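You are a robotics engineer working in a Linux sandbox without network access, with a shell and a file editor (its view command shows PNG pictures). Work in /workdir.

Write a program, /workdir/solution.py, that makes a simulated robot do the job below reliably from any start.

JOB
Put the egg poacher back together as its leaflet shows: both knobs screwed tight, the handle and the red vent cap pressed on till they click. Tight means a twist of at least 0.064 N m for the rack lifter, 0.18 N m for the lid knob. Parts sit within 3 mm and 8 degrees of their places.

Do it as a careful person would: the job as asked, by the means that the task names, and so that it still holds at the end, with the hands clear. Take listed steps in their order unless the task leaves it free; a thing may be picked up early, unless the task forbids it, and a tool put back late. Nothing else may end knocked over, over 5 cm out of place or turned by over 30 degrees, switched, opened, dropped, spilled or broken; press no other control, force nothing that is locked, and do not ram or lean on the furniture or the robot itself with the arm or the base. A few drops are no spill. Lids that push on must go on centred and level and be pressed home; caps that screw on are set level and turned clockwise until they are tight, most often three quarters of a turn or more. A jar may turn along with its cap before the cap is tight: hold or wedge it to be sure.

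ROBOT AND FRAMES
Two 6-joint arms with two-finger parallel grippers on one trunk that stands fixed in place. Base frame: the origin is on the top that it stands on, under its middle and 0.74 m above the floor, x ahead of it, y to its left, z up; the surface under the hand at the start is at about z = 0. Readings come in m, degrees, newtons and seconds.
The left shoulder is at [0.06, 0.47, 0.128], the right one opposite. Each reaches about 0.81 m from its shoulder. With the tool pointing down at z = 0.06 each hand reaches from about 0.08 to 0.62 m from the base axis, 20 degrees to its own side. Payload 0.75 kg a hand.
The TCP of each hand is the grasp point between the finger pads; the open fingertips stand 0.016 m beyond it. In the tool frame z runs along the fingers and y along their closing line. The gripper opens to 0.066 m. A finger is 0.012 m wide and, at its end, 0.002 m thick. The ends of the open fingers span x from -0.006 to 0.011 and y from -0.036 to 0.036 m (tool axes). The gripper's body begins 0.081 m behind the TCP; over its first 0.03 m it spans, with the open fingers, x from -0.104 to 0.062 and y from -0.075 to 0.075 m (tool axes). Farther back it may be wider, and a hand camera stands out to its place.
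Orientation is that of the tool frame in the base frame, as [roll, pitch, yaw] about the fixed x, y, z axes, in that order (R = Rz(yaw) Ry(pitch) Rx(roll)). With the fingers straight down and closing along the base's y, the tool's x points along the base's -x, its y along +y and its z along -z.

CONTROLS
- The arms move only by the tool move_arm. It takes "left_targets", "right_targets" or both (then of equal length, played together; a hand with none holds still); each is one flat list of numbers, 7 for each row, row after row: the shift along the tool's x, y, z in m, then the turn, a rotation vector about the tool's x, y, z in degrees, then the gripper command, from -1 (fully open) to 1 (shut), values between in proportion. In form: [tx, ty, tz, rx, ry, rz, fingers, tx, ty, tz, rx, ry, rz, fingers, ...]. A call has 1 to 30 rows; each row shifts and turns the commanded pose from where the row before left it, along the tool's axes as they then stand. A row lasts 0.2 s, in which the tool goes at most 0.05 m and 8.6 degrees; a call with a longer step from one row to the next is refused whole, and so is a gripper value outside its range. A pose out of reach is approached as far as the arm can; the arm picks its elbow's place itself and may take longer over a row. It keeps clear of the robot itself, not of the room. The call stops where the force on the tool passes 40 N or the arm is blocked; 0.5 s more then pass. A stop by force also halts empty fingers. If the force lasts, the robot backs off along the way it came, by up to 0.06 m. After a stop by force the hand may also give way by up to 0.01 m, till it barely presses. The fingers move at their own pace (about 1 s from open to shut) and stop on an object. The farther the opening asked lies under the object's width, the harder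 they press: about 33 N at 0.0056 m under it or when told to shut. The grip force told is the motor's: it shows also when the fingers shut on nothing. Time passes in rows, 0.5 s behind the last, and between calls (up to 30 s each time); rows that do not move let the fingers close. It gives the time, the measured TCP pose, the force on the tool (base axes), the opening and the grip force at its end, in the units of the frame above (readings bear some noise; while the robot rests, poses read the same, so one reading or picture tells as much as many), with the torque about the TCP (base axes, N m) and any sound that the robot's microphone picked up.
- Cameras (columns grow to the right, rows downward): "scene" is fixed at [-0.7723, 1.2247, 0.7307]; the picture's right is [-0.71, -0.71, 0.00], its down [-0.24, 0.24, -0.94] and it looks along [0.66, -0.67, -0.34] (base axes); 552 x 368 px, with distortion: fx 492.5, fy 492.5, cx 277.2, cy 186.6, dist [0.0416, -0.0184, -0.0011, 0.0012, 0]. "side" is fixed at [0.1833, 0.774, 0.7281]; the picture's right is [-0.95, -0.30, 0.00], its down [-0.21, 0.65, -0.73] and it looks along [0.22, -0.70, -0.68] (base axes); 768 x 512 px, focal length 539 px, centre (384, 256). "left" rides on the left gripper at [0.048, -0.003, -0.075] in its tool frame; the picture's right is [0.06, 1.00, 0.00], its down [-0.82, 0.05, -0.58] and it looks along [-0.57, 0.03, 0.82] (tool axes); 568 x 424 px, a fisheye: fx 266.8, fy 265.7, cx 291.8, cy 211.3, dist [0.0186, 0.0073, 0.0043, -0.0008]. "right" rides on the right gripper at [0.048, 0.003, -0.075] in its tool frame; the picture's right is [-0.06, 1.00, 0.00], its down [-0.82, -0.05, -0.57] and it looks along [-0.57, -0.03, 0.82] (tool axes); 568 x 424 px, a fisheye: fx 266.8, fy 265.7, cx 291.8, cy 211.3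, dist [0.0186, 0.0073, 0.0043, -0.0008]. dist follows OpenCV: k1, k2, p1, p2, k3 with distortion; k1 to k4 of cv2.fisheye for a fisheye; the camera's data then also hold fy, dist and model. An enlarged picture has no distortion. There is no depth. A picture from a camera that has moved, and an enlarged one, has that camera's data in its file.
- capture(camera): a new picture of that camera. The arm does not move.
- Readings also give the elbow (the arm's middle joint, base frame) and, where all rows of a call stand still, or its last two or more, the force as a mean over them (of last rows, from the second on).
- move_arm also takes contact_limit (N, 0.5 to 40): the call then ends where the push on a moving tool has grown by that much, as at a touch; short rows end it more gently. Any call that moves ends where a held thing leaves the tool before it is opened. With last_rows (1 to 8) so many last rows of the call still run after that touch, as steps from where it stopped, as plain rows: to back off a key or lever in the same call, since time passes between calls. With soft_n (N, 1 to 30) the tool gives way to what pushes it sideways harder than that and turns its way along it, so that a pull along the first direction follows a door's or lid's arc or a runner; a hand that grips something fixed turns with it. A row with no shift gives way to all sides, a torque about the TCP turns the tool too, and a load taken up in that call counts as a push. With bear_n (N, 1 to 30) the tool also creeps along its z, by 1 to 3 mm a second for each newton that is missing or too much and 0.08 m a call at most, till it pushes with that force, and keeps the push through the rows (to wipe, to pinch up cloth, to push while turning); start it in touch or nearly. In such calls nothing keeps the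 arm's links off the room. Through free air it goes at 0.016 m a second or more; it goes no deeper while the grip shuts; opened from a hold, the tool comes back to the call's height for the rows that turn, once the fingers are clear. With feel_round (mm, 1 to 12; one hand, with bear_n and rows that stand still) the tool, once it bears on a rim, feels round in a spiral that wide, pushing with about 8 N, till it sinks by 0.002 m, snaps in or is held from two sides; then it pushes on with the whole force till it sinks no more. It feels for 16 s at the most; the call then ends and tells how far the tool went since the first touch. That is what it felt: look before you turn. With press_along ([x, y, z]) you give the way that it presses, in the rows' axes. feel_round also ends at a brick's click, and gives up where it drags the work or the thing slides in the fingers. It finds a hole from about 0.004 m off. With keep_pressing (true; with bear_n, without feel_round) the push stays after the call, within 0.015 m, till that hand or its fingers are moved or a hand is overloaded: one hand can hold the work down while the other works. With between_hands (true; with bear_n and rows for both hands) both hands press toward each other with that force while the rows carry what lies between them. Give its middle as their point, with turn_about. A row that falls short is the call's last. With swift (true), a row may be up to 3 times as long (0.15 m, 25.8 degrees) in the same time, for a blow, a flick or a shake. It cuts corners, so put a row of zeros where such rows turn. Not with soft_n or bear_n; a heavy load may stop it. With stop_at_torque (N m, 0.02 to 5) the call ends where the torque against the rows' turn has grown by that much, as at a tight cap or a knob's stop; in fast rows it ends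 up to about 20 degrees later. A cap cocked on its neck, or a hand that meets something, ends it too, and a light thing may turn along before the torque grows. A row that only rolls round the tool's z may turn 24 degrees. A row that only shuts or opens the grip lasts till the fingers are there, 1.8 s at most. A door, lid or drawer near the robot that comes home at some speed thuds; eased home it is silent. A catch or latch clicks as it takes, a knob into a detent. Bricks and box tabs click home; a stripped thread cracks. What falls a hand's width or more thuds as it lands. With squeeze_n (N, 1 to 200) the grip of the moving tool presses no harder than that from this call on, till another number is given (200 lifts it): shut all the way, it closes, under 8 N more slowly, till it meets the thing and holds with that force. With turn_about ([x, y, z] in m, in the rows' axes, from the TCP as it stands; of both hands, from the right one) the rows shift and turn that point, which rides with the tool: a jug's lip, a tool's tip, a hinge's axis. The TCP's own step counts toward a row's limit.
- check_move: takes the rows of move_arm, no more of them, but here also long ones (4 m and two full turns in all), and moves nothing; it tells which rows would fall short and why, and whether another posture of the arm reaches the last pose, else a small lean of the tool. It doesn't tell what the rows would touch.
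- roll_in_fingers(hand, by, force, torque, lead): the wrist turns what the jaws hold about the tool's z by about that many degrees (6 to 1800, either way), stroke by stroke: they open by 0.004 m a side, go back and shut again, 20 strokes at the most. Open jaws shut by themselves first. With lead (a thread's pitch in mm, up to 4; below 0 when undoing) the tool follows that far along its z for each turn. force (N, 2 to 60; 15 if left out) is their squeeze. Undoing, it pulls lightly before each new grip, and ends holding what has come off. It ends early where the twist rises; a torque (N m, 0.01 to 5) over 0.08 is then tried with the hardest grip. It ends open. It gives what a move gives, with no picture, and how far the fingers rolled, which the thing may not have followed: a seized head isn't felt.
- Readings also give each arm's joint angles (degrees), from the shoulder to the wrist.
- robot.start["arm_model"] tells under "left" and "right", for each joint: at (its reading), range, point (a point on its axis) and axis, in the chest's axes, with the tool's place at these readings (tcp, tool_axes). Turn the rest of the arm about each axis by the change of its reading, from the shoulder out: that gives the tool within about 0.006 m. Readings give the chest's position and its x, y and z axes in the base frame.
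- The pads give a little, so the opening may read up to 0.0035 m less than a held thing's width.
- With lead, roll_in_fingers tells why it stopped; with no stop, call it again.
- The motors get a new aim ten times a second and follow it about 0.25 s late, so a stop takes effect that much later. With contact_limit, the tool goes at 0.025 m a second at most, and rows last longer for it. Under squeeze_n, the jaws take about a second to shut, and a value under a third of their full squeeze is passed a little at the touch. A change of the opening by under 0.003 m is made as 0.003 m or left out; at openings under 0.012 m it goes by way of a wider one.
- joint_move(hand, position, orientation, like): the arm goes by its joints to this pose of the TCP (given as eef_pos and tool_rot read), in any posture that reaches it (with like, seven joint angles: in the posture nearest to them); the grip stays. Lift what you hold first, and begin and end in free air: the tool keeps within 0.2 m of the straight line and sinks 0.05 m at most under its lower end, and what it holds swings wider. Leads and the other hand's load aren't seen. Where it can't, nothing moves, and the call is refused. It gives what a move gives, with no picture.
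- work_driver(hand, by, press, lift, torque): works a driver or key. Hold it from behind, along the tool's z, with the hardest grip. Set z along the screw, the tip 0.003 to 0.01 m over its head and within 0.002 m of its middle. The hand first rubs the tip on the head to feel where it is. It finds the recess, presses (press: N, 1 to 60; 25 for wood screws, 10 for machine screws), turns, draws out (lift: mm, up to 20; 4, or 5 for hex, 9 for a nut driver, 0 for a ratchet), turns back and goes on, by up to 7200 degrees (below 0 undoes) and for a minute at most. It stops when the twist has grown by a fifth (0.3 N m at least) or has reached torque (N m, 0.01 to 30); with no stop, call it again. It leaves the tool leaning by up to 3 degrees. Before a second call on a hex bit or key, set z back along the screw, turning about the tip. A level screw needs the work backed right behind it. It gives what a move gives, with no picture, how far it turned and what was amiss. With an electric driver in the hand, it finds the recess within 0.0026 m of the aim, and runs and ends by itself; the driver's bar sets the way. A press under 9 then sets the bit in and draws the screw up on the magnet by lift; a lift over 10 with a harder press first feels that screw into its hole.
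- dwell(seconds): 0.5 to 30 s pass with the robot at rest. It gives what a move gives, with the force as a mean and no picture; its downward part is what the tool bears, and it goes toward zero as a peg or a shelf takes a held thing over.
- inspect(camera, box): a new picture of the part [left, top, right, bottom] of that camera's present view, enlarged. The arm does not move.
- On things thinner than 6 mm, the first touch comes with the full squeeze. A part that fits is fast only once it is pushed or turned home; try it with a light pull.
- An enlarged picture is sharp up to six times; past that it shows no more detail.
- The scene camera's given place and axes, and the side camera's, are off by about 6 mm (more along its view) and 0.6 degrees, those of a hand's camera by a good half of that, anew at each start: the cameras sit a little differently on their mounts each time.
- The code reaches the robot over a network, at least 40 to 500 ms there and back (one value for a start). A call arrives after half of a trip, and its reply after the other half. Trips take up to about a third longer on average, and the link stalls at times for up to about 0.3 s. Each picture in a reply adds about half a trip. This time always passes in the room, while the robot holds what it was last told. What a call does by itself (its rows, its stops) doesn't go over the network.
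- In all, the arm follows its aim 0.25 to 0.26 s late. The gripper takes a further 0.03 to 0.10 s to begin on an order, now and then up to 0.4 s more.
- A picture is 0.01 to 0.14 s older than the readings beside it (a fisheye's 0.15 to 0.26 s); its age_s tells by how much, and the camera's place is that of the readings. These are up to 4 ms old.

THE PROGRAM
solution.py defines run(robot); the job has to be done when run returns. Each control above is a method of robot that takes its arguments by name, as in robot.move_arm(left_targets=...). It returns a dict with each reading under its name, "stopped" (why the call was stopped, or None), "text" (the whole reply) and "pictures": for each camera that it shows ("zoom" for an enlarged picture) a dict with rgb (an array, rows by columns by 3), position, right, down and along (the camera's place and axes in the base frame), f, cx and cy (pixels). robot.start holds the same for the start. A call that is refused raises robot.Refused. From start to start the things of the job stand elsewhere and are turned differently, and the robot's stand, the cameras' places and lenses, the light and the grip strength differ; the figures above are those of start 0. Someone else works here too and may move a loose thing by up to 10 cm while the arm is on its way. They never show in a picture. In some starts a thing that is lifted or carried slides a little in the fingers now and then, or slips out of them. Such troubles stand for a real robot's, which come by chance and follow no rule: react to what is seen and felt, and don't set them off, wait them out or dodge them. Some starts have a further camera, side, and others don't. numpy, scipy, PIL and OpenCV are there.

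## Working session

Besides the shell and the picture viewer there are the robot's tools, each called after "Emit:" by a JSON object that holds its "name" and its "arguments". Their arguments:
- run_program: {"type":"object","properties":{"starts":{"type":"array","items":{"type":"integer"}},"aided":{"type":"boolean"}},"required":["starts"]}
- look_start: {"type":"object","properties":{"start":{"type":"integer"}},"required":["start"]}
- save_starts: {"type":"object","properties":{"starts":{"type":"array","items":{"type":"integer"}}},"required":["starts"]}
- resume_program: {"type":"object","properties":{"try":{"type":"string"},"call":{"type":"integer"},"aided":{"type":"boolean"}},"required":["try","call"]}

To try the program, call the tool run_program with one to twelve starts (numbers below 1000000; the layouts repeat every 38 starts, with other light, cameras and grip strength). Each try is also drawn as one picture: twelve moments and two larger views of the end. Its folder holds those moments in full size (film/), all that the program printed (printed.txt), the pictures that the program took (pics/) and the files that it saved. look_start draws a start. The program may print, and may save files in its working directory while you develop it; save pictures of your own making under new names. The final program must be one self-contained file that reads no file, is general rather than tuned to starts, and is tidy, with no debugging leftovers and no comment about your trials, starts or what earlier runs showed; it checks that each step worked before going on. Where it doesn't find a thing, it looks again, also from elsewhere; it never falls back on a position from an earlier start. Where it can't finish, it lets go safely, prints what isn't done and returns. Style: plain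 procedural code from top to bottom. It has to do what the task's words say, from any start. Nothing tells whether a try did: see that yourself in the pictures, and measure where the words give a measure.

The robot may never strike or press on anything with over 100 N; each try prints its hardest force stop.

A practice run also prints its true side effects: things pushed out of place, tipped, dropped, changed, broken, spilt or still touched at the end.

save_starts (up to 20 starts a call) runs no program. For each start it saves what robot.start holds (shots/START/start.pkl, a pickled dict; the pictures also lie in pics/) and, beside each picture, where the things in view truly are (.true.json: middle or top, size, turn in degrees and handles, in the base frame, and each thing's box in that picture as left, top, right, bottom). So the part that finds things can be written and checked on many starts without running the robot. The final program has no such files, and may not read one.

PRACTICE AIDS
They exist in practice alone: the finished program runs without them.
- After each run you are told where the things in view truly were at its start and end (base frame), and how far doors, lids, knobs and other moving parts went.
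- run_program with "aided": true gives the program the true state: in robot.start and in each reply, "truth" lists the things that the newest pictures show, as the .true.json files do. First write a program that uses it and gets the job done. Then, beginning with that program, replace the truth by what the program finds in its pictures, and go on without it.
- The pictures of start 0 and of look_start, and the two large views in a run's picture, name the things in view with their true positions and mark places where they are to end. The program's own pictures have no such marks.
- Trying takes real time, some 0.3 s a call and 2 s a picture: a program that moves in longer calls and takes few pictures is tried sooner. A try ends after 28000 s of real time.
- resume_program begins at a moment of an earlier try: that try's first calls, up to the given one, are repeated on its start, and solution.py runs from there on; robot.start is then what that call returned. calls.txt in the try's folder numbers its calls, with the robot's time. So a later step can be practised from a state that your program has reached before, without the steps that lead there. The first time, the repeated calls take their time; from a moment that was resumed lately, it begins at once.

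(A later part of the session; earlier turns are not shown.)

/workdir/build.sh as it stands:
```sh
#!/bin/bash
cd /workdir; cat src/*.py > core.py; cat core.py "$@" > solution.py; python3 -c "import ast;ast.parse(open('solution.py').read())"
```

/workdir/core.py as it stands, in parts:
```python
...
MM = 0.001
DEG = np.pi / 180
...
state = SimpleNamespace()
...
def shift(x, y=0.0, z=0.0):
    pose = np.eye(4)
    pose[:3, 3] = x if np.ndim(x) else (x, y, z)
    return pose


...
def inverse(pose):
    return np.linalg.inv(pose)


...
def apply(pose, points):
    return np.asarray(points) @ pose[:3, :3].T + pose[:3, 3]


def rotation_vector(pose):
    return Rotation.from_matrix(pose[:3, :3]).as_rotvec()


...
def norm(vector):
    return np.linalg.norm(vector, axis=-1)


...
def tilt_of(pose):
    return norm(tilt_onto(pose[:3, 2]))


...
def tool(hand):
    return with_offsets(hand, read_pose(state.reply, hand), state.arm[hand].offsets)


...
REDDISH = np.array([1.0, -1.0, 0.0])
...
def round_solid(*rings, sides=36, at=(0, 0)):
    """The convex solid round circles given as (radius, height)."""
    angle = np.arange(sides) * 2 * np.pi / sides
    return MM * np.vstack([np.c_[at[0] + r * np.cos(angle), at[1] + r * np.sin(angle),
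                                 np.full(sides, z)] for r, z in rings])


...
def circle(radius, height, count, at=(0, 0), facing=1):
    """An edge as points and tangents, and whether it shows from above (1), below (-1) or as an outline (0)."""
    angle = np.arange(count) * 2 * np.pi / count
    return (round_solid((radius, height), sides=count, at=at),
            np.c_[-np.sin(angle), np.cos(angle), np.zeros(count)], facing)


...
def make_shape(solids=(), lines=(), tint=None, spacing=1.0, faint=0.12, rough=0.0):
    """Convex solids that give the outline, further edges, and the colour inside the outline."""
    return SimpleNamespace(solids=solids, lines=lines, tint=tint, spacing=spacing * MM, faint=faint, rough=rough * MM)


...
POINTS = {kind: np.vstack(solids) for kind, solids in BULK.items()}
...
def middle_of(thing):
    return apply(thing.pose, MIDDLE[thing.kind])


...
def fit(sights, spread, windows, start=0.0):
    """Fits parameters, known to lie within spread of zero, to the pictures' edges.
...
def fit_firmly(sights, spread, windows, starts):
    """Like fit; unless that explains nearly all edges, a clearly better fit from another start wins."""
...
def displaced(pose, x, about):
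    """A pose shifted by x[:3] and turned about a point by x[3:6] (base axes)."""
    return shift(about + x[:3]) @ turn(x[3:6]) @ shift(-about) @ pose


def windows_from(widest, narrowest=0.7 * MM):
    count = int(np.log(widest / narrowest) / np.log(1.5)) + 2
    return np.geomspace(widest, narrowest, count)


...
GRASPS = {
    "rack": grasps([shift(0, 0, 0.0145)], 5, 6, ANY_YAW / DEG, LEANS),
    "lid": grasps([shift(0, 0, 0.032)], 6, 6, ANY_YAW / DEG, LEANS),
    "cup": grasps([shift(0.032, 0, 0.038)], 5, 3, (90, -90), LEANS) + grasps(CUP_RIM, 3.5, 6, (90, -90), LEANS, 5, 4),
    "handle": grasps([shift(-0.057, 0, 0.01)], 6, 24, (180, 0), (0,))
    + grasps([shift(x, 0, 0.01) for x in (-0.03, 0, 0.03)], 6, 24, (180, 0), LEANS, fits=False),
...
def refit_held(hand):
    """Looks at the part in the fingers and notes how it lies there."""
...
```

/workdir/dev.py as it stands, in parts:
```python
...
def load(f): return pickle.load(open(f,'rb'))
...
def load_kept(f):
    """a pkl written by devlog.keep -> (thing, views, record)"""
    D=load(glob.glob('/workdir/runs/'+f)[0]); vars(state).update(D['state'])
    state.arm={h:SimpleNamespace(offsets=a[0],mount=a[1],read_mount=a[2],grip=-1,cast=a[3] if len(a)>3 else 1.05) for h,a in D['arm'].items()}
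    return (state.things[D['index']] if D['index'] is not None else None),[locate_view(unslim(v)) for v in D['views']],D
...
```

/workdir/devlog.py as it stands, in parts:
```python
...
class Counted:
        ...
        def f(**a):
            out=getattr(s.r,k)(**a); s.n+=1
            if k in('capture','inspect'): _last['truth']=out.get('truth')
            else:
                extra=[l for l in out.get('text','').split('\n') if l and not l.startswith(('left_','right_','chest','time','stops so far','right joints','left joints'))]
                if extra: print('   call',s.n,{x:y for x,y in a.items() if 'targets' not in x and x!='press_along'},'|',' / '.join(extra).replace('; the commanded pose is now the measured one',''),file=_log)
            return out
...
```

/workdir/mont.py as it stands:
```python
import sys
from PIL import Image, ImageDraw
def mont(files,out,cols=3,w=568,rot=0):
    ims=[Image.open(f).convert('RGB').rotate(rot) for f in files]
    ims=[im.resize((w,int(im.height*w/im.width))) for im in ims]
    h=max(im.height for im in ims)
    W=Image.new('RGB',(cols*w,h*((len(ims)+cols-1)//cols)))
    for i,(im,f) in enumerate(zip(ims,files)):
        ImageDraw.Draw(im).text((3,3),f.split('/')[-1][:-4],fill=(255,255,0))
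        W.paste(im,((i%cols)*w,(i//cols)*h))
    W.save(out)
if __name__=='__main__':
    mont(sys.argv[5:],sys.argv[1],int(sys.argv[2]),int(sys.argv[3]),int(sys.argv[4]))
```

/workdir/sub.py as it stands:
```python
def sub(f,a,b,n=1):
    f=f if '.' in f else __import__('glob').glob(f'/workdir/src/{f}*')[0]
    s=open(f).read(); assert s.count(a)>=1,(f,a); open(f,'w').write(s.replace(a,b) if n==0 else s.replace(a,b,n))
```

```bash
cd /workdir && cat sub.py py; nproc; cat > tmp/held.py <<'EOF'
# re-run refit_held on kept pictures; prints estimate - truth (z, tilt) per picture
from dev import *
import core
from multiprocessing import Pool
def one(f):
    th,V,D=load_kept(f[5:])
    core.look_at=lambda *a: V[0]; core.tool=lambda h: V[0].tool
    before=V[0].tool@state.in_hand
    shares=[]; g=core.fit_firmly
    if not hasattr(core,'_g'): core._g=g
    def ff(*a): r=core._g(*a); shares.append(round(float(r[1]),2)); return r
    core.fit_firmly=ff
    try: core.refit_held(V[0].hand); ok=''
    except Trouble: ok='TROUBLE'
    def mid(p): return apply(p,[0,0,POINTS[th.kind][:,2].max()/2])
    m=mid(th.pose); c=[t for t in D['truth'] or [] if t['name'].split()[-1]==th.kind]
    if not c: return None
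    t=min(c,key=lambda t:norm(np.array(t['centre'])-m))
    return f[5:-4],th.kind,shares,(mid(before)-t['centre'])[2]/MM,(m-t['centre'])[2]/MM,tilt_of(th.pose)/DEG,t['tilt'],ok,(m-mid(before))/MM
if __name__=='__main__':
    F=sorted(f for r in sys.argv[1:] for f in glob.glob(f'runs/{r}/*_held_*.pkl'))
    with Pool(4) as p: R=[r for r in p.map(one,F) if r]
    pickle.dump(R,open('tmp/held_last.pkl','wb'))
    from collections import defaultdict
    S=defaultdict(list)
    for r in R:
        S[r[1]].append((r[2][0],r[4],r[5]-r[6]))
        if abs(r[4])>3 or abs(r[5]-r[6])>4 or r[7] or abs(r[3]-r[4])>2.5: print(r[0],r[2],f'z before {r[3]:.1f} after {r[4]:.1f} tilt {r[5]:.0f} true {r[6]}',r[7],r[8])
    for k,v in S.items(): v=np.array(v); print(k,len(v),'share',np.percentile(v[:,0],[5,50,95]),'z',np.percentile(v[:,1],[5,50,95]),'tilt',np.percentile(v[:,2],[5,50,95]))
EOF
./build.sh devlog.py; time ./py tmp/held.py '028_*' '026_*' '027_*'
```

```text
def sub(f,a,b,n=1):
    f=f if '.' in f else __import__('glob').glob(f'/workdir/src/{f}*')[0]
    s=open(f).read(); assert s.count(a)>=1,(f,a); open(f,'w').write(s.replace(a,b) if n==0 else s.replace(a,b,n))
#!/bin/bash
cd /workdir; PYTHONPATH=$PYTHONPATH:/workdir exec python3 "$@"
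2
026_start0/103_held_guard [0.98] z before 4.7 after 4.8 tilt 1 true 1  [-0.08  0.29  0.05]
026_start0/104_held_guard [0.55, 0.97] z before 7.0 after 1.6 tilt 2 true 2  [ 0.27  0.4  -5.44]
026_start0/106_held_guard [0.07, 0.07] z before 42.4 after 42.4 tilt 1 true 0 TROUBLE [0. 0. 0.]
026_start27/018_held_handle [0.81] z before -1.9 after 1.0 tilt 1 true 0  [-0.14  0.98  2.84]
026_start9/035_held_handle [0.86] z before 3.2 after 3.2 tilt 0 true 0  [0. 0. 0.]
028_start18/080_held_lid [0.47] z before 10.1 after 8.9 tilt 4 true 1  [-1.11  1.3  -1.23]
028_start18/082_held_lid [0.5] z before 8.9 after 8.5 tilt 4 true 0  [-0.16 -0.18 -0.33]
028_start18/083_held_lid [0.49] z before 8.0 after 8.0 tilt 0 true 4  [-0.34  0.59 -0.01]
028_start18/085_held_lid [0.54] z before 8.4 after 8.0 tilt 4 true 0  [ 0.37 -0.45 -0.36]
028_start18/086_held_lid [0.47] z before 7.9 after 7.8 tilt 1 true 4  [ 0.24  0.07 -0.08]
028_start18/088_held_lid [0.52] z before 8.2 after 7.9 tilt 2 true 2  [ 0.13  0.01 -0.25]
028_start22/065_held_cup [0.76] z before 1.6 after -1.6 tilt 17 true 17  [ 1.15 -3.04 -3.22]
028_start6/115_held_knob [0.67, 0.81] z before 3.8 after -0.2 tilt 1 true 0  [ 0.1  -0.18 -4.01]
rack 27 share [0.58 0.68 0.76] z [-0.36  1.16  1.82] tilt [-0.78 -0.17  0.84]
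handle 31 share [0.77 0.87 0.96] z [-0.37  0.94  2.39] tilt [-0.92 -0.25  1.18]
cup 110 share [0.61 0.79 0.96] z [-2.03 -0.63  0.9 ] tilt [-0.9   0.11  0.88]
lifter 30 share [0.76 0.92 1.  ] z [-0.22  0.8   2.29] tilt [-0.77  0.15  0.73]
lid 33 share [0.48 0.91 0.98] z [-0.49  0.66  8.24] tilt [-1.84  0.16  3.16]
cap 26 share [0.51 0.55 0.83] z [-1.19  0.41  1.62] tilt [-1.55  0.11  2.03]
guard 29 share [0.68 0.98 1.  ] z [-0.79  0.88  3.57] tilt [-0.37  0.19  0.8 ]
knob 30 share [0.74 0.96 1.  ] z [-0.37  0.36  1.86] tilt [-1.5   0.11  1.22]
real	0m12.736s
user	0m22.609s
sys	0m0.400s
```

```bash
cd /workdir && cat > tmp/slide.py <<'EOF'
# synthetic slides: believe the part d mm higher than it is; is that recovered?
from dev import *
import core
from multiprocessing import Pool
def one(f):
    th,V,D=load_kept(f[5:])
    core.look_at=lambda *a: V[0]; core.tool=lambda h: V[0].tool
    try: core.refit_held(V[0].hand)
    except Trouble: return []
    ref=state.in_hand; T=V[0].tool; out=[]
    p=apply(inverse(ref),state.grasp.on_tool)
    for d in (2,4,7,10,14):
        state.in_hand=inverse(T)@shift(0,0,d*MM)@T@ref
        try: core.refit_held(V[0].hand); bad=False
        except Trouble: bad=True
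        e=(apply(T@state.in_hand,p)-apply(T@ref,p))/MM
        out.append((f[5:-4],th.kind,d,bad,norm(e[:2]),e[2],norm(rotation_vector(state.in_hand@inverse(ref)))/DEG))
    return out
if __name__=='__main__':
    F=sorted(f for r in sys.argv[1:] for f in glob.glob(f'runs/{r}/*_held_*.pkl') if '028_start18/08' not in f)[::2]
    with Pool(2) as p: R=[r for rr in p.map(one,F) for r in rr]
    pickle.dump(R,open('tmp/slide_last.pkl','wb'))
    for k in GRASPS:
        s=''
        for d in (2,4,7,10,14):
            r=[x for x in R if x[1]==k and x[2]==d]
            good=[x for x in r if not x[3] and x[4]<1 and abs(x[5])<1.5 and x[6]<2.5]
            s+=f' | {d}: {len(good)}/{len(r)} trouble {sum(x[3] for x in r)} maxxy {max([x[4] for x in r if not x[3]] or [0]):.1f}'
        print(f'{k:7}',s)
EOF
time ./py tmp/slide.py '028_*'
```

```text
rack     | 2: 8/9 trouble 0 maxxy 1.1 | 4: 7/9 trouble 0 maxxy 1.3 | 7: 9/9 trouble 0 maxxy 0.8 | 10: 9/9 trouble 0 maxxy 0.8 | 14: 3/9 trouble 4 maxxy 0.8
lid      | 2: 9/9 trouble 0 maxxy 0.3 | 4: 7/9 trouble 0 maxxy 0.5 | 7: 2/9 trouble 0 maxxy 0.5 | 10: 2/9 trouble 0 maxxy 0.8 | 14: 1/9 trouble 4 maxxy 1.3
cup      | 2: 30/36 trouble 0 maxxy 0.8 | 4: 3/36 trouble 0 maxxy 1.2 | 7: 12/36 trouble 0 maxxy 1.6 | 10: 19/36 trouble 1 maxxy 1.8 | 14: 23/36 trouble 2 maxxy 1.4
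handle   | 2: 12/12 trouble 0 maxxy 0.8 | 4: 12/12 trouble 0 maxxy 0.4 | 7: 4/12 trouble 0 maxxy 1.8 | 10: 12/12 trouble 0 maxxy 0.5 | 14: 11/12 trouble 0 maxxy 0.6
lifter   | 2: 8/9 trouble 0 maxxy 1.0 | 4: 1/9 trouble 0 maxxy 1.9 | 7: 9/9 trouble 0 maxxy 0.2 | 10: 5/9 trouble 1 maxxy 0.5 | 14: 3/9 trouble 2 maxxy 1.1
knob     | 2: 11/11 trouble 0 maxxy 0.9 | 4: 6/11 trouble 0 maxxy 1.5 | 7: 10/11 trouble 0 maxxy 1.6 | 10: 9/11 trouble 0 maxxy 3.1 | 14: 3/11 trouble 0 maxxy 1.6
guard    | 2: 9/9 trouble 0 maxxy 0.1 | 4: 9/9 trouble 0 maxxy 0.1 | 7: 7/9 trouble 0 maxxy 0.4 | 10: 6/9 trouble 0 maxxy 1.4 | 14: 3/9 trouble 1 maxxy 1.1
cap      | 2: 2/10 trouble 0 maxxy 1.3 | 4: 6/10 trouble 0 maxxy 2.4 | 7: 10/10 trouble 0 maxxy 0.2 | 10: 10/10 trouble 0 maxxy 0.3 | 14: 0/10 trouble 10 maxxy 0.0
real	0m39.230s
user	1m11.978s
sys	0m0.091s
```

```bash
cd /workdir && ./py - <<'EOF'
from sub import sub
sub('60','''    starts = [np.array([0, 0, 0, 0, pitch * DEG, 0, 0]) for pitch in (5, -5, 10, -10, 15, -15, 20, -20)]
''','''    pitches = [np.array([0, 0, 0, 0, pitch * DEG, 0, 0]) for pitch in (5, -5, 10, -10, 15, -15, 20, -20)]
    slides = [np.array([0, 0, 0, 0, 0, 0, slide * MM]) for slide in (3, 6, 9, 12, 15)]
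''')
sub('60','''    x, share = fit_firmly(sights, [1.5 * MM, 0.7 * MM, 1 * MM, *turns, 0.1 * MM], windows_from(7 * MM, 0.5 * MM), starts)
    if norm(x[:3]) > 2.2 * MM or share < 0.45:
        # A part that slides in the fingers goes mostly downward.
        slid = fit_firmly(sights, [0.5 * MM, 0.7 * MM, 0.3 * MM, *turns, 6 * MM], windows_from(9 * MM, 0.5 * MM), starts)
        if slid[1] > 0.9 * share:
            x, share = slid
''','''    windows = windows_from(7 * MM, 0.5 * MM)
    x, share = fit_firmly(sights, [1.5 * MM, 0.7 * MM, 1 * MM, *turns, 0.1 * MM], windows, pitches)
    # A part that slides in the fingers goes downward, which the camera can mistake for a shift.
    spread = [0.4 * MM, 0.5 * MM, 0.3 * MM, *turns / 2, 10 * MM]
    slid, slid_share = max((fit(sights, spread, windows[2:], start) for start in slides), key=lambda found: found[1])
    if slid[6] > 2 * MM and slid_share > (0.92 * share if norm(x[:3]) > 1.2 * MM else share + 0.06):
        x, share = slid, slid_share
''')
EOF
./build.sh devlog.py; time ./py tmp/slide.py '028_*';  ./py tmp/held.py '028_*' '026_*' '027_*'
```

```text
rack     | 2: 8/9 trouble 0 maxxy 1.1 | 4: 9/9 trouble 0 maxxy 0.8 | 7: 9/9 trouble 0 maxxy 0.8 | 10: 9/9 trouble 0 maxxy 0.8 | 14: 9/9 trouble 0 maxxy 0.8
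lid      | 2: 9/9 trouble 0 maxxy 0.2 | 4: 9/9 trouble 0 maxxy 0.2 | 7: 9/9 trouble 0 maxxy 0.2 | 10: 9/9 trouble 0 maxxy 0.2 | 14: 9/9 trouble 0 maxxy 0.3
cup      | 2: 30/36 trouble 0 maxxy 0.9 | 4: 28/36 trouble 0 maxxy 0.9 | 7: 34/36 trouble 0 maxxy 0.6 | 10: 36/36 trouble 0 maxxy 0.2 | 14: 36/36 trouble 0 maxxy 0.2
handle   | 2: 12/12 trouble 0 maxxy 0.8 | 4: 12/12 trouble 0 maxxy 0.3 | 7: 12/12 trouble 0 maxxy 0.3 | 10: 12/12 trouble 0 maxxy 0.3 | 14: 12/12 trouble 0 maxxy 0.4
lifter   | 2: 9/9 trouble 0 maxxy 0.7 | 4: 9/9 trouble 0 maxxy 0.1 | 7: 9/9 trouble 0 maxxy 0.1 | 10: 9/9 trouble 0 maxxy 0.1 | 14: 9/9 trouble 0 maxxy 0.2
knob     | 2: 11/11 trouble 0 maxxy 0.7 | 4: 11/11 trouble 0 maxxy 0.1 | 7: 11/11 trouble 0 maxxy 0.1 | 10: 11/11 trouble 0 maxxy 0.2 | 14: 11/11 trouble 0 maxxy 0.2
guard    | 2: 9/9 trouble 0 maxxy 0.1 | 4: 9/9 trouble 0 maxxy 0.1 | 7: 9/9 trouble 0 maxxy 0.1 | 10: 9/9 trouble 0 maxxy 0.1 | 14: 9/9 trouble 0 maxxy 0.1
cap      | 2: 4/10 trouble 0 maxxy 1.3 | 4: 5/10 trouble 0 maxxy 2.5 | 7: 10/10 trouble 0 maxxy 0.2 | 10: 10/10 trouble 0 maxxy 0.2 | 14: 10/10 trouble 0 maxxy 0.2
026_start0/103_held_guard [0.98] z before 4.7 after 4.8 tilt 1 true 1  [-0.08  0.29  0.05]
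026_start0/104_held_guard [0.55] z before 7.0 after 1.7 tilt 1 true 2  [ 0.26  0.36 -5.37]
026_start0/106_held_guard [0.07] z before 42.4 after 35.2 tilt 1 true 0 TROUBLE [-0.03 -0.07 -7.26]
026_start2/038_held_cup [0.73] z before -1.7 after -3.1 tilt 1 true 0  [-0.45  0.4  -1.4 ]
026_start27/018_held_handle [0.81] z before -1.9 after 1.0 tilt 1 true 0  [-0.14  0.98  2.84]
026_start9/035_held_handle [0.86] z before 3.2 after 3.2 tilt 0 true 0  [0. 0. 0.]
028_start18/080_held_lid [0.47] z before 10.1 after 0.2 tilt 1 true 1  [-0.34  0.23 -9.94]
028_start18/082_held_lid [0.5] z before 8.9 after 0.3 tilt 0 true 0  [ 0.32 -0.76 -8.6 ]
028_start18/083_held_lid [0.49] z before 8.0 after 8.0 tilt 0 true 4  [-0.34  0.59 -0.01]
028_start18/085_held_lid [0.54] z before 8.4 after 0.2 tilt 0 true 0  [ 0.43 -0.73 -8.2 ]
028_start18/086_held_lid [0.47] z before 7.9 after 0.2 tilt 4 true 4  [ 0.64 -0.91 -7.7 ]
028_start18/088_held_lid [0.52] z before 8.2 after 0.5 tilt 2 true 2  [ 0.07 -0.4  -7.66]
028_start18/105_held_cap [0.58] z before 1.2 after -1.5 tilt 0 true 2  [ 0.42  0.01 -2.67]
028_start21/038_held_cup [0.97] z before 0.9 after -2.1 tilt 1 true 2  [ 1.5   0.66 -3.02]
028_start22/065_held_cup [0.76] z before 1.6 after -1.6 tilt 17 true 17  [ 1.15 -3.04 -3.22]
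028_start6/115_held_knob [0.67] z before 3.8 after -0.3 tilt 0 true 0  [ 0.12 -0.13 -4.06]
rack 27 share [0.58 0.68 0.76] z [-0.36  1.16  1.82] tilt [-0.78 -0.17  0.84]
handle 31 share [0.77 0.87 0.96] z [-0.37  0.94  2.39] tilt [-0.92 -0.25  1.18]
cup 110 share [0.61 0.79 0.96] z [-2.08 -0.65  0.9 ] tilt [-0.94  0.12  0.9 ]
lifter 30 share [0.76 0.92 1.  ] z [-0.22  0.8   2.29] tilt [-0.77  0.15  0.73]
lid 33 share [0.48 0.91 0.98] z [-0.49  0.53  1.08] tilt [-0.74  0.16  0.42]
cap 26 share [0.51 0.55 0.83] z [-1.45  0.36  1.62] tilt [-1.72  0.11  2.03]
guard 29 share [0.68 0.98 1.  ] z [-0.79  0.88  3.57] tilt [-0.37  0.19  0.8 ]
knob 30 share [0.74 0.96 1.  ] z [-0.4   0.36  1.86] tilt [-1.5   0.11  1.22]
real	0m47.117s
user	1m25.352s
sys	0m0.172s
```

```bash
cd /workdir && python3 mont.py tmp/a.png 3 420 0 runs/028_start18/10[457]_held_cap.jpg runs/028_start0/*_held_cap.jpg
```

```text
(no output)
```

View /workdir/tmp/a.png

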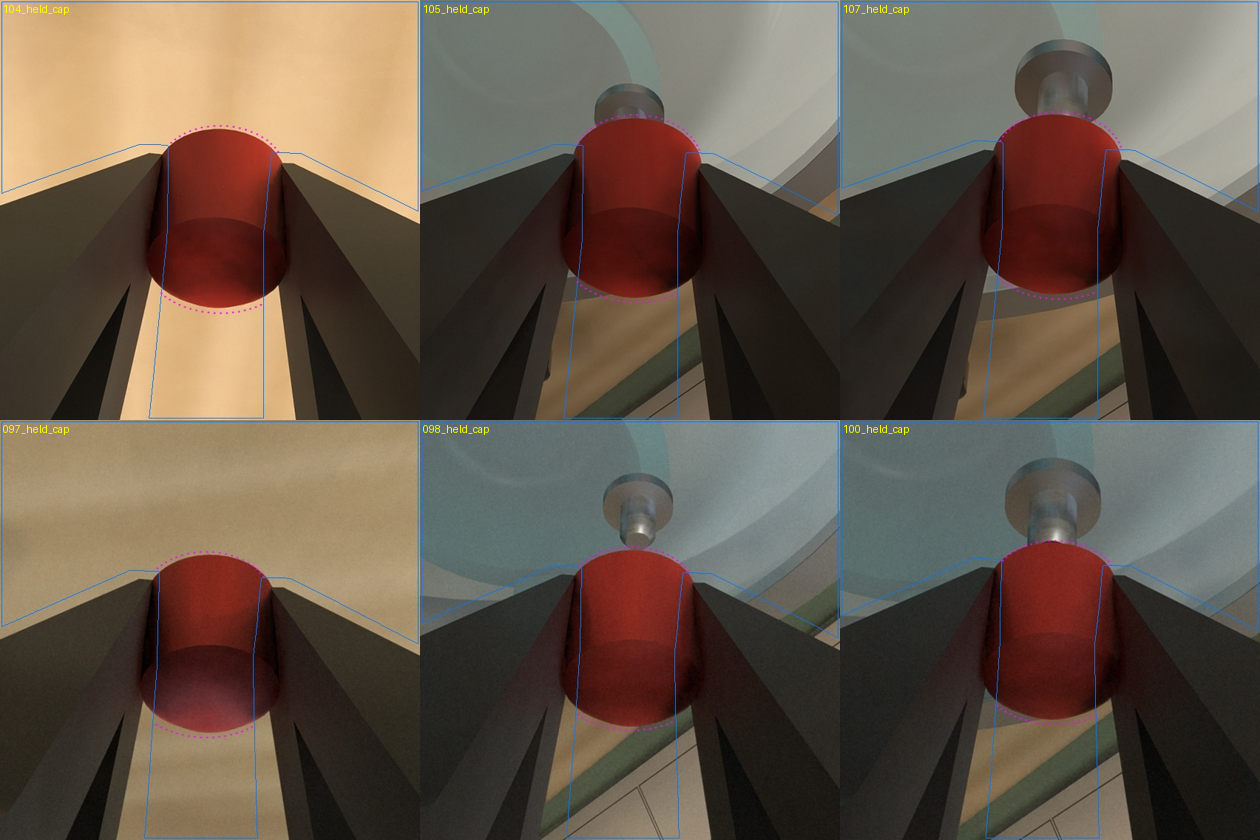

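```bash
cd /workdir && cat > tmp/capsize.py <<'EOF'
from dev import *
import core
F=sorted(glob.glob('runs/028_*/*_held_cap.pkl')); G=sorted(glob.glob('runs/028_*/*_fit_cap.pkl')+glob.glob('runs/028_*/*_exam_cap.pkl'))
for r in (6.8,7.0,7.2,7.4):
  out=[]
  for h in (13.6,14.0,14.4,14.8):
    sh=make_shape([round_solid((r,0),(r,h))],[],REDDISH,0.35); a=[];b=[]
    for f in F:
        th,V,D=load_kept(f[5:]); cam=inverse(state.arm[V[0].hand].mount); held=state.in_hand; p=state.grasp.on_tool
        x,s=fit(lambda x:[(V[0],sh,cam@displaced(held,x,p))],[1.5*MM,.7*MM,1*MM,1*DEG,2.5*DEG,2*DEG],windows_from(5*MM,.4*MM)); a.append(s)
    for f in G:
        th,V,D=load_kept(f[5:]); m=middle_of(th)
        x,s=fit(lambda x:[(v,sh,inverse(v.camera)@displaced(th.pose,x,m)) for v in V],[3*MM,3*MM,1*MM,.3*DEG,.3*DEG,1*DEG],windows_from(6*MM,.4*MM)); b.append(s)
    out.append(f'{np.mean(a):.2f}/{np.mean(b):.2f}')
  print(r,out)
EOF
./py tmp/capsize.py
```

```text
6.8 ['0.89/0.44', '0.90/0.47', '0.89/0.46', '0.88/0.43']
7.0 ['0.93/0.51', '0.94/0.52', '0.93/0.47', '0.88/0.44']
7.2 ['0.96/0.62', '0.96/0.55', '0.96/0.54', '0.61/0.57']
7.4 ['0.96/0.77', '0.97/0.67', '0.63/0.66', '0.56/0.64']
```

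```bash
cd /workdir && sed -i 's/for r in (6.8,7.0,7.2,7.4)/for r in (7.3,7.45,7.6)/; s/for h in (13.6,14.0,14.4,14.8)/for h in (12.4,12.8,13.2,13.6,14.0)/' tmp/capsize.py && ./py tmp/capsize.py; python3 mont.py tmp/a.png 4 330 0 runs/028_start0/*_{fit,exam}_cap.jpg runs/028_start18/*_{fit,exam}_cap.jpg runs/028_start6/*_{fit,exam}_cap.jpg; python3 -c "
import json;print([t for t in json.load(open('shots/0/pics/000_side.true.json'))['things'] if 'cap' in t['name']])"
```

```text
7.3 ['0.63/0.70', '0.93/0.71', '0.94/0.73', '0.96/0.72', '0.96/0.62']
7.45 ['0.93/0.78', '0.94/0.81', '0.96/0.81', '0.96/0.76', '0.97/0.67']
7.6 ['0.94/0.75', '0.95/0.76', '0.96/0.71', '0.97/0.70', '0.66/0.60']
[{'name': 'vent cap', 'centre': [0.363, 0.37, 0.02], 'size': [0.015, 0.015, 0.015], 'yaw': 9.0, 'tilt': 0, 'foot_top_z': [0.012, 0.027], 'box': [345, 396, 355, 410]}]
```

View /workdir/tmp/a.png

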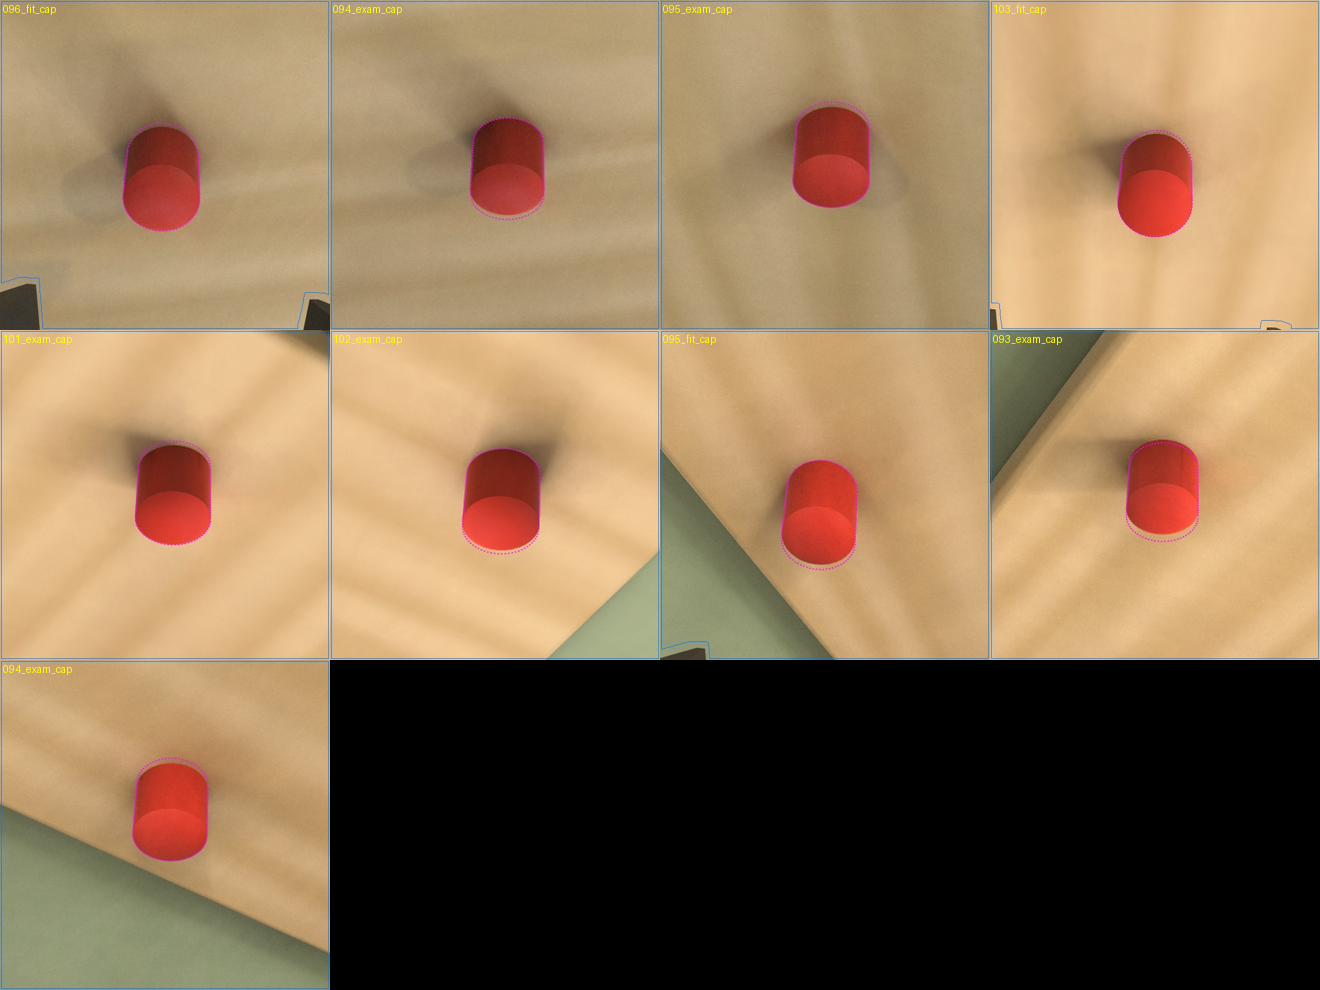

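```bash
cd /workdir && ./py - <<'EOF'
from sub import sub
sub('25','round_solid((7.4, 0), (7.4, 14.4))], [circle(3.2, 0, 30, facing=-1)], REDDISH, 0.7)','round_solid((7.45, 0.7), (7.45, 13.9))], [circle(3.2, 0.7, 30, facing=-1)], REDDISH, 0.4)')
EOF
grep -v "stroke" runs/028_start14/log.txt | cut -c1-230 | sed -n '/STEP 1/,/STEP 3/p'; ls runs/028_start14 | head -90 | tr '\n' ' '
```

```text
[88] === STEP 1 the rack
[96] #2 exam pan True 0.79 key 0.61 [-1.4  0.5  1.4] -> [396.5  15.8  12.8] tilt[-0.  -0.2] yaw-89.6 true[  9 -17  -1] t0
[106] #4 exam rack True 0.59 key 0.71 [ 0.7 -1.1  1.3] -> [ 269.7 -250.8   13.1] tilt[-0.  -0.1] yaw0.4 true[ 5  1 -1] t0
[106] PICK rack right cost 3.1 w0.006 [ 269.4 -251.1   39.1] tilt[ 14.2 -14.1] yaw45.4v => [396.   15.5  66.9] tilt[ 14.2 -14.2] yaw45.4v
[112] #5 refit rack 0.83 [-0.4  1.3 -1.8] -> [ 269.3 -249.5   11.3] tilt[0.1 0.2] yaw0.5
[125]   sink False [-0.7 -2.3 -2.5] 43:6 30:6 18:6 10:7 4:6 3:8 2:14 3:18
[131] #6 held rack 0.27 [ 2.8 -0.2 -1.6] [ 0.4 -0.3  0.4] w 0.0048 true[ 6 -1  0] t1
[137] #7 held rack 0.62 [ 0.6  0.2 -0.7] [ 0.2 -0.5 -0.4] w 0.0048 true[10 -2 -2] t0
[138] #8 refit pan 0.89 [-1.1  1.5 -0.5] -> [395.4  17.3  12.3] tilt[ 0.  -0.2] yaw-89.6
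[144]   sink True [ 0.2 -0.2 -0.9] 12:5 6:1 4:4 1:4
[145] #9 held rack 0.68 [ 0.1 -0.1 -0.3] [-0.5  0.6 -0.1] w 0.0048 true[10 -2 -2] t1
[152]   sink True [-0.8 -1.1 -1.2] 26:4 14:5 8:3 5:5 1:10 1:7 1:11
[160] #10 refit pan 0.72 [0.4 0.  0.4] -> [395.8  17.3  12.7] tilt[ 0.  -0.1] yaw-89.6
[160] #11 refit rack 0.74 [-0.3 -0.7  0.1] -> [395.5  16.6  40.9] tilt[ 0.1 -0.1] yaw0.1
[161] CHECKPOINT 2 call 113
[161]     real 43s
[161] === STEP 2 the handle
[170] #13 exam pan True 0.81 key 0.61 [ 0.6 -1.6  0.3] -> [396.4  15.7  13. ] tilt[-0.1 -0.3] yaw-89.5 true[  9 -17  -1] t0
[180] #15 exam knob True 0.95 key None [-0.6  0.9  1.2] -> [ 403.  -180.9   12.3] tilt[ 0. -0.] yaw1.4 true[ 7 -1  0] t0
[180] MAKE WAY knob False
[180] PICK knob right cost 0.0 w0.037 [ 406.  -179.1   43.3] tilt[ 0. -0.] yaw31.4v => [ 458.  -178.2   43. ] tilt[0. 0.] yaw30.0v
[186] #16 refit knob 0.76 [-0.   1.2 -0.3] -> [ 403.  -179.7   12. ] tilt[-0.  0.] yaw31.6
[195]   sink True [ 1.5 -0.5 -0.4] 35:5 24:5 13:5 7:5 3:5 0:6
[202] #17 held knob 0.98 [ 0.7 -0.1  0.2] [-0.   0.8  0.1] w 0.0361 true[ 8 -2  0] t0
[205] #18 held knob 0.96 [0. 0. 0.] [ 0.  0. -0.] w 0.0361 true[ 7 -3  0] t1
[210]   sink True [ 0.2 -1.  -0.3] 16:5 9:4 5:4 3:5 0:5
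[216] DRAG [-24.4 -35.2   0. ]
[221] #19 refit pan 0.77 [-0.3  0.4 -1. ] -> [396.1  16.1  12. ] tilt[ 0.  -0.2] yaw-89.7
[232]   sink True [-0.1 -0.6 -0.8] 50:5 38:5 25:1 14:4 7:5 4:6 1:6
[254] #21 exam pan True 0.79 key 0.52 [-0.7 -3.8  0.9] -> [371.1 -22.6  12.9] tilt[-0.1 -0.2] yaw-90.3 true[  8 -15  -1] t0
[266] #23 exam handle True 0.89 key 0.7 [ 0.7  2.6 -0.8] -> [ 465.5 -336.7   11.2] tilt[0. 0.] yaw-73.7 true[ 5 -2  1] t0
[266] PICK handle right cost 0.9 w0.024 [ 448.5 -278.6   31.3] tilt[0. 0.] yaw106.3v => [ 370.4 -140.4   69.2] tilt[-0.1 -0.2] yaw89.7v
[272] #24 refit handle 0.04 [0. 0. 0.] -> [ 465.5 -336.7   11.2] tilt[0. 0.] yaw-73.7
[272] TROUBLE the handle is no longer where it was [ 448.8 -278.1   76.2] tilt[-0.1  0.3] yaw106.0v F[-2.1, -0.5, 2.9] T[-0.05, -0.08, 0.02] w0.0536 
[286] #27 exam pan True 0.80 key 0.53 [ 0.3 -0.1 -0.1] -> [371.4 -22.7  12.8] tilt[-0.1 -0.2] yaw-90.3 true[  8 -15  -1] t0
[298] #29 exam handle False  key None [0. 0. 0.] -> [ 465.5 -336.7   11.2] tilt[0. 0.] yaw-73.7 true[25 50  1] t0
[314] #32 SEEK handle [(1.36, [484.0, -285.0, 12.0]), (1.23, [471.0, -256.0, 12.0]), (1.2, [462.0, -232.0, 12.0])]
[327] #34 exam handle True 0.82 key 0.69 [ 1.6  0.6 -0.8] -> [ 485.8 -284.8   10.9] tilt[0.1 0. ] yaw-67.2 true[ 4 -2  1] t0
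[327] PICK handle right cost 0.9 w0.024 [ 462.3 -229.1   31. ] tilt[0.1 0. ] yaw112.8v => [ 370.6 -140.6   69. ] tilt[-0.1 -0.2] yaw89.7v
[332] #35 refit handle 0.88 [-1.7  1.1 -0.3] -> [ 484.1 -283.7   10.6] tilt[-0.1 -0.1] yaw-67.1
[341]   sink True [ 1.6 -1.2 -0.3] 37:4 26:5 15:5 7:6 4:4 0:3
[347] #36 held handle 0.77 [-0.2 -0.  -1.3] [ 0.   0.7 -0.4] w 0.0231 true[ 6 -3  0] t0
[353] #37 held handle 0.77 [0. 0. 0.] [ 0. -0.  0.] w 0.0231 true[ 7 -1  0] t1
[355] #38 refit pan 0.64 [-0.4 -0.  -0.3] -> [371.  -22.8  12.5] tilt[-0.2 -0.1] yaw-90.3
[361]   sink True [ 0.6 -0.4  0.7] 10:4 5:6 2:5 -1:5
[362] #39 held handle 0.81 [ 0.2  0.  -0.7] [-0.1 -0.5 -0. ] w 0.0231 true[ 7 -1 -1] t1
[370]   sink True [-1.4 -0.8 -0.3] 6:5 4:4 3:4 0:5
[378] TROUBLE the handle did not click [ 374.  -137.2   64.8] tilt[ 1.8 -1.8] yaw90.4v F[-1.1, -3.2, 31.6] T[-0.62, 0.79, 0.27] w0.0231 
[394]   sink True [ 1.3 -0.3 -0.2] 18:4 9:5 4:5 2:5 0:6
[409] #42 exam pan True 0.79 key 0.53 [-1.7 -1.8  0.5] -> [369.3 -24.5  12.9] tilt[-0.2 -0.2] yaw-91.8 true[  9 -16  -1] t0
[420] #44 exam handle True 0.78 key 0.82 [ 0.3 -1.4  1. ] -> [ 243.7 -301.7   13.1] tilt[ 0.1 -0. ] yaw-135.1 true[ 5  2 -1] t0
[420] PICK handle right cost 0.3 w0.024 [ 286.6 -259.1   33.1] tilt[ 0.1 -0. ] yaw44.9v => [ 365.4 -142.3   69.3] tilt[-0.2 -0.2] yaw88.2v
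[425] #45 refit handle 0.85 [-0.2  1.5 -1.8] -> [ 243.5 -300.2   11.3] tilt[-0.1  0.1] yaw-134.8
[435]   sink True [0.4 0.  0.4] 43:5 31:6 20:5 9:6 4:6 2:6 -0:6
[440] #46 held handle 0.80 [ 0.6  0.  -0.9] [-0.2  0.1 -0.5] w 0.0233 true[6 0 0] t0
[446] #47 held handle 0.86 [-0.  -0.  -0.3] [-0.4 -0.3  0. ] w 0.0233 true[ 7 -2  0] t1
[447] #48 refit pan 0.63 [ 2.5 -2.4 -0.3] -> [371.8 -27.   12.7] tilt[-0.1 -0.3] yaw-91.8
[453]   sink True [ 0.2 -0.3  0.5] 9:2 6:5 3:6 -0:4
[454] #49 held handle 0.81 [0. 0. 0.] [ 0. -0.  0.] w 0.0233 true[ 7 -1 -1] t1
[456]   sink False [-0.  -0.8 -6.7] 7:6 7:17
   call 379 {'bear_n': 10, 'feel_round': 3} | the right tool went since the first touch: [0.0009, 0.0032, -0.0109] / stopped in row 2 (right hand): it sank and bears again, or is held from two sides
   call 380 {'bear_n': 26} | heard: snap
[483] #51 exam rack True 0.75 key 0.89 [-1.8  5.5  0.6] -> [369.6 -22.1  41.4] tilt[ 0.  -0.1] yaw0.6 true[ 8 -1 -1] t0
[484] CHECKPOINT 3 call 396
[484]     real 168s
[484] === STEP 3 the cups
000_survey.pkl 001_exam_pan.jpg 002_exam_pan.jpg 002_exam_pan.pkl 003_exam_rack.jpg 004_exam_rack.jpg 004_exam_rack.pkl 005_fit_rack.jpg 005_fit_rack.pkl 006_held_rack.jpg 006_held_rack.pkl 007_held_rack.jpg 007_held_rack.pkl 008_fit_pan.jpg 008_fit_pan.pkl 009_held_rack.jpg 009_held_rack.pkl 010_fit_pan.jpg 010_fit_pan.pkl 011_fit_rack.jpg 011_fit_rack.pkl 012_exam_pan.jpg 013_exam_pan.jpg 013_exam_pan.pkl 014_exam_knob.jpg 015_exam_knob.jpg 015_exam_knob.pkl 016_fit_knob.jpg 016_fit_knob.pkl 017_held_knob.jpg 017_held_knob.pkl 018_held_knob.jpg 018_held_knob.pkl 019_fit_pan.jpg 019_fit_pan.pkl 020_exam_pan.jpg 021_exam_pan.jpg 021_exam_pan.pkl 022_exam_handle.jpg 023_exam_handle.jpg 023_exam_handle.pkl 024_fit_handle.jpg 024_fit_handle.pkl 025_trouble.jpg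 026_exam_pan.jpg 027_exam_pan.jpg 027_exam_pan.pkl 028_exam_handle.jpg 029_exam_handle.jpg 029_exam_handle.pkl 030_seek_handle.jpg 031_seek_handle.jpg 032_seek_handle.jpg 032_seek_handle.pkl 033_exam_handle.jpg 034_exam_handle.jpg 034_exam_handle.pkl 035_fit_handle.jpg 035_fit_handle.pkl 036_held_handle.jpg 036_held_handle.pkl 037_held_handle.jpg 037_held_handle.pkl 038_fit_pan.jpg 038_fit_pan.pkl 039_held_handle.jpg 039_held_handle.pkl 040_trouble.jpg 041_exam_pan.jpg 042_exam_pan.jpg 042_exam_pan.pkl 043_exam_handle.jpg 044_exam_handle.jpg 044_exam_handle.pkl 045_fit_handle.jpg 045_fit_handle.pkl 046_held_handle.jpg 046_held_handle.pkl 047_held_handle.jpg 047_held_handle.pkl 048_fit_pan.jpg 048_fit_pan.pkl 049_held_handle.jpg 049_held_handle.pkl 050_exam_rack.jpg 051_exam_rack.jpg 051_exam_rack.pkl 052_exam_cup.jpg 053_exam_cup.jpg 053_exam_cup.pkl 
```

```bash
cd /workdir && python3 mont.py tmp/a.png 3 520 0 runs/028_start14/{038_fit_pan,039_held_handle,040_trouble,048_fit_pan,049_held_handle,042_exam_pan}.jpg
```

```text
(no output)
```

View /workdir/tmp/a.png

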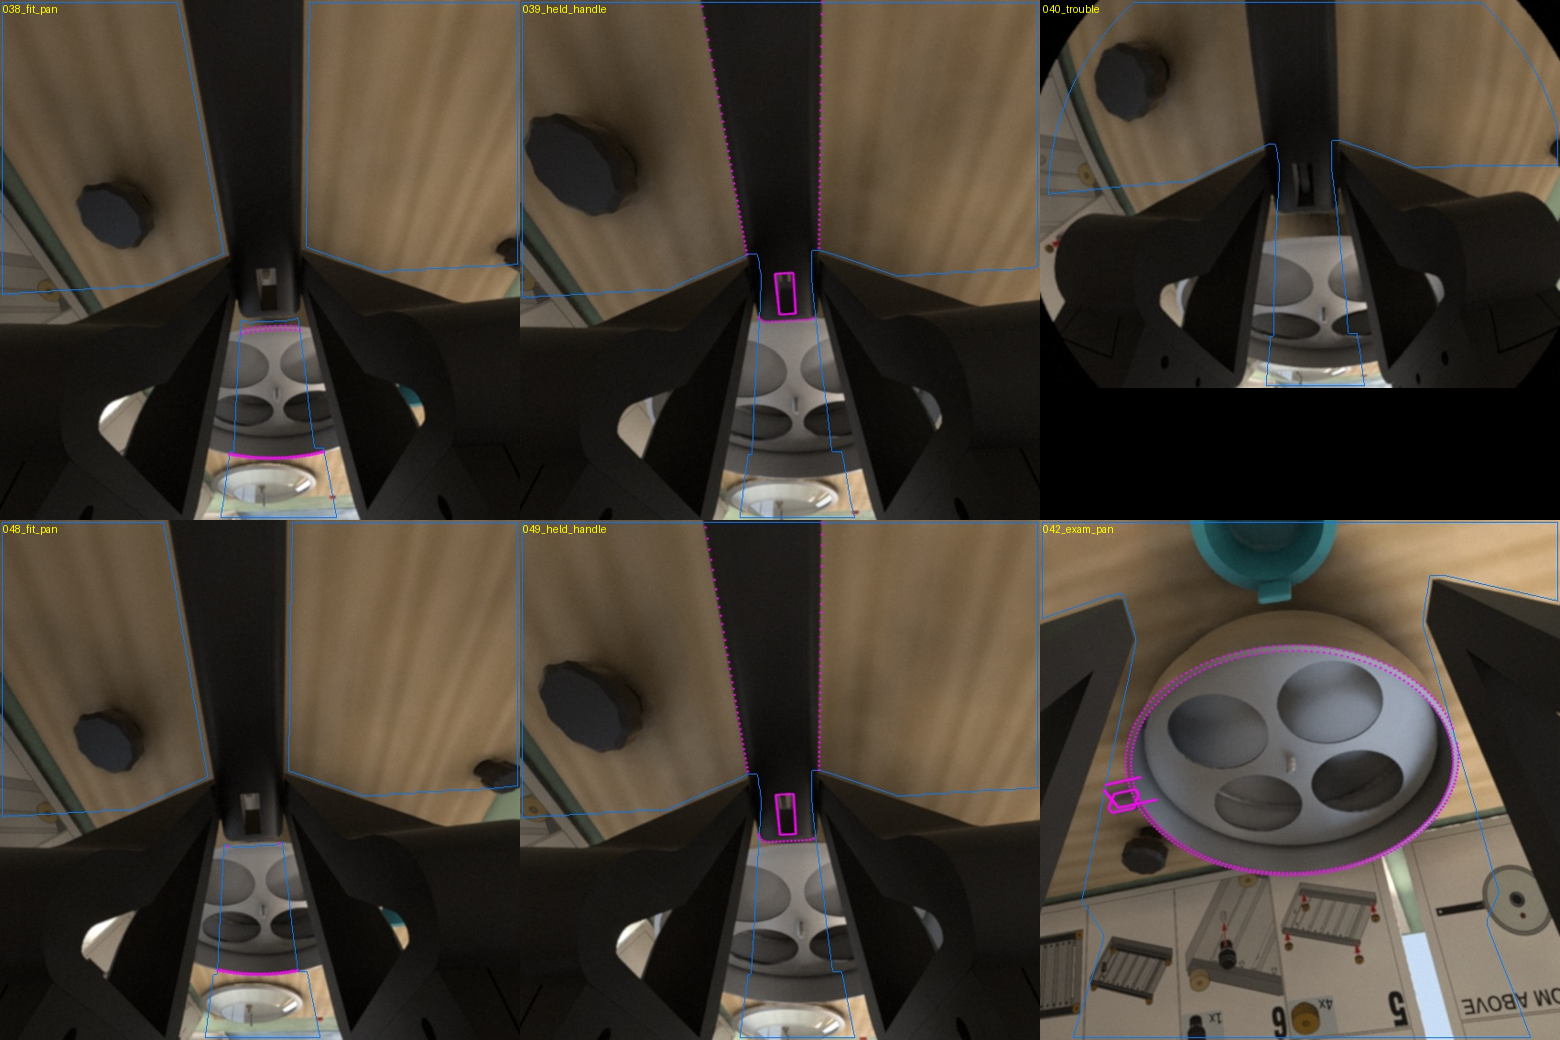

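```bash
cd /workdir && python3 - <<'EOF'
import cv2,numpy as np
a=cv2.imread('runs/028_start14/040_trouble.jpg'); print(a.shape)
c=a[130:330,200:380]; c=(255*(c/255.)**0.55).astype(np.uint8)
cv2.imwrite('tmp/a.png',cv2.resize(c,None,fx=5,fy=5,interpolation=cv2.INTER_CUBIC))
EOF
grep -n "" runs/028_start14/calls.txt | awk -F'[ :]+' '$2>=275 && $2<=300' | cut -c1-260; for r in 0 14 21 22 6 18; do grep -B6 -A1 "snap" runs/028_start$r/log.txt | head -9 | cut -c1-200 | grep -v held; echo; done
```

```text
(424, 568, 3)
275:275 349.0 s move_arm
276:276 350.4 s move_arm
277:277 351.4 s move_arm
278:278 352.3 s move_arm
279:279 353.4 s dwell
280:280 353.6 s inspect
281:281 354.8 s dwell
282:282 354.9 s inspect
283:283 355.8 s move_arm
284:284 356.6 s move_arm
285:285 357.7 s move_arm
286:286 358.7 s move_arm
287:287 359.7 s move_arm
288:288 360.7 s move_arm
289:289 361.8 s dwell
290:290 361.9 s inspect
291:291 362.8 s move_arm
292:292 363.6 s move_arm
293:293 364.4 s move_arm
294:294 365.2 s move_arm
295:295 366.0 s move_arm
296:296 367.0 s move_arm
297:297 368.0 s move_arm
298:298 369.0 s move_arm
299:299 370.0 s move_arm
300:300 372.5 s move_arm
[253] #22 refit pan 0.64 [ 0.6 -0.  -0.4] -> [380.2 -29.4  13.4] tilt[-0.2  0.4] yaw-88.7
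[262]   sink True [ 0.6 -0.5 -0.9] 9:4 6:4 3:4 1:3
[272]   sink True [-0.4 -0.8 -0.6] 8:3 5:4 1:4 1:4
   call 203 {'bear_n': 26} | heard: snap
[291] #25 exam rack True 0.82 key 0.87 [-0.8 -0.4  0.6] -> [378.9 -29.5  42.1] tilt[0. 0.] yaw90.5 true[ 1  1 -2] t0
--

[447] #48 refit pan 0.63 [ 2.5 -2.4 -0.3] -> [371.8 -27.   12.7] tilt[-0.1 -0.3] yaw-91.8
[453]   sink True [ 0.2 -0.3  0.5] 9:2 6:5 3:6 -0:4
[456]   sink False [-0.  -0.8 -6.7] 7:6 7:17
   call 380 {'bear_n': 26} | heard: snap
[483] #51 exam rack True 0.75 key 0.89 [-1.8  5.5  0.6] -> [369.6 -22.1  41.4] tilt[ 0.  -0.1] yaw0.6 true[ 8 -1 -1] t0
--

[242] #22 refit pan 0.67 [ 1.2 -0.3 -0.3] -> [373.1 -22.9  13.3] tilt[-0.1  0. ] yaw-89.0
[248]   sink True [ 0.8 -0.4  0.6] 10:5 4:5 1:4 -1:3
[258]   sink True [-0.3 -0.4 -0.6] 7:4 4:4 2:4 1:3
   call 202 {'bear_n': 26} | heard: snap
[278] #25 exam rack True 0.82 key 0.84 [-0.2 -2.1  1.6] -> [371.8 -25.3  41.7] tilt[0. 0.] yaw2.0 true[ 3 -3 -1] t0
--

[399] #40 refit pan 0.78 [ 0.2  0.1 -0.3] -> [373.2 -24.5  13.1] tilt[-0.1  0.1] yaw-90.6
[404]   sink True [-2.2 -0.7 -0.9] 7:2 6:4 1:4
[412]   sink True [ 0.1 -0.3 -0.9] 8:5 6:6 2:4 1:6
   call 313 {'bear_n': 26} | heard: snap
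[431] #43 exam rack True 0.80 key 0.93 [0.4 1.4 0.2] -> [372.8 -22.8  41.3] tilt[0.  0.1] yaw1.0 true[ 5  3 -1] t0
--

[308] #27 refit pan 0.51 [-0.3 -0.6 -0.4] -> [377.6 -26.4  12.4] tilt[-0.  -0.1] yaw-91.6
[314]   sink True [ 0.9  0.2 -0.3] 9:4 3:4 2:3 0:4
[324]   sink False [-2.  -1.5 -7.6] 9:4 8:9 8:18
   call 261 {'bear_n': 10, 'feel_round': 3} | the right tool went since the first touch: [-0.0012, 0.0004, -0.001]
   call 262 {'bear_n': 26} | heard: snap
[364] #30 exam rack True 0.66 key 0.79 [-0.3 -0.8  0.9] -> [376.1 -28.4  41.6] tilt[-0. -0.] yaw87.6 true[ 4 -2 -1] t0
--

[257] #22 refit pan 0.67 [-0.6  0.2 -0.1] -> [374.9 -28.   13.2] tilt[-0.1  0.1] yaw-90.0
[264]   sink True [ 0.3 -0.8  0.5] 9:3 5:5 2:4 -0:3
[274]   sink True [-0.3  0.3  0.2] 8:4 4:5 3:4 -0:5
   call 202 {'bear_n': 26} | heard: snap
[295] #25 exam rack True 0.81 key 0.88 [-0.7  0.5  0.5] -> [374.8 -28.5  41.6] tilt[ 0.1 -0. ] yaw90.8 true[ 1  7 -1] t0
--
```

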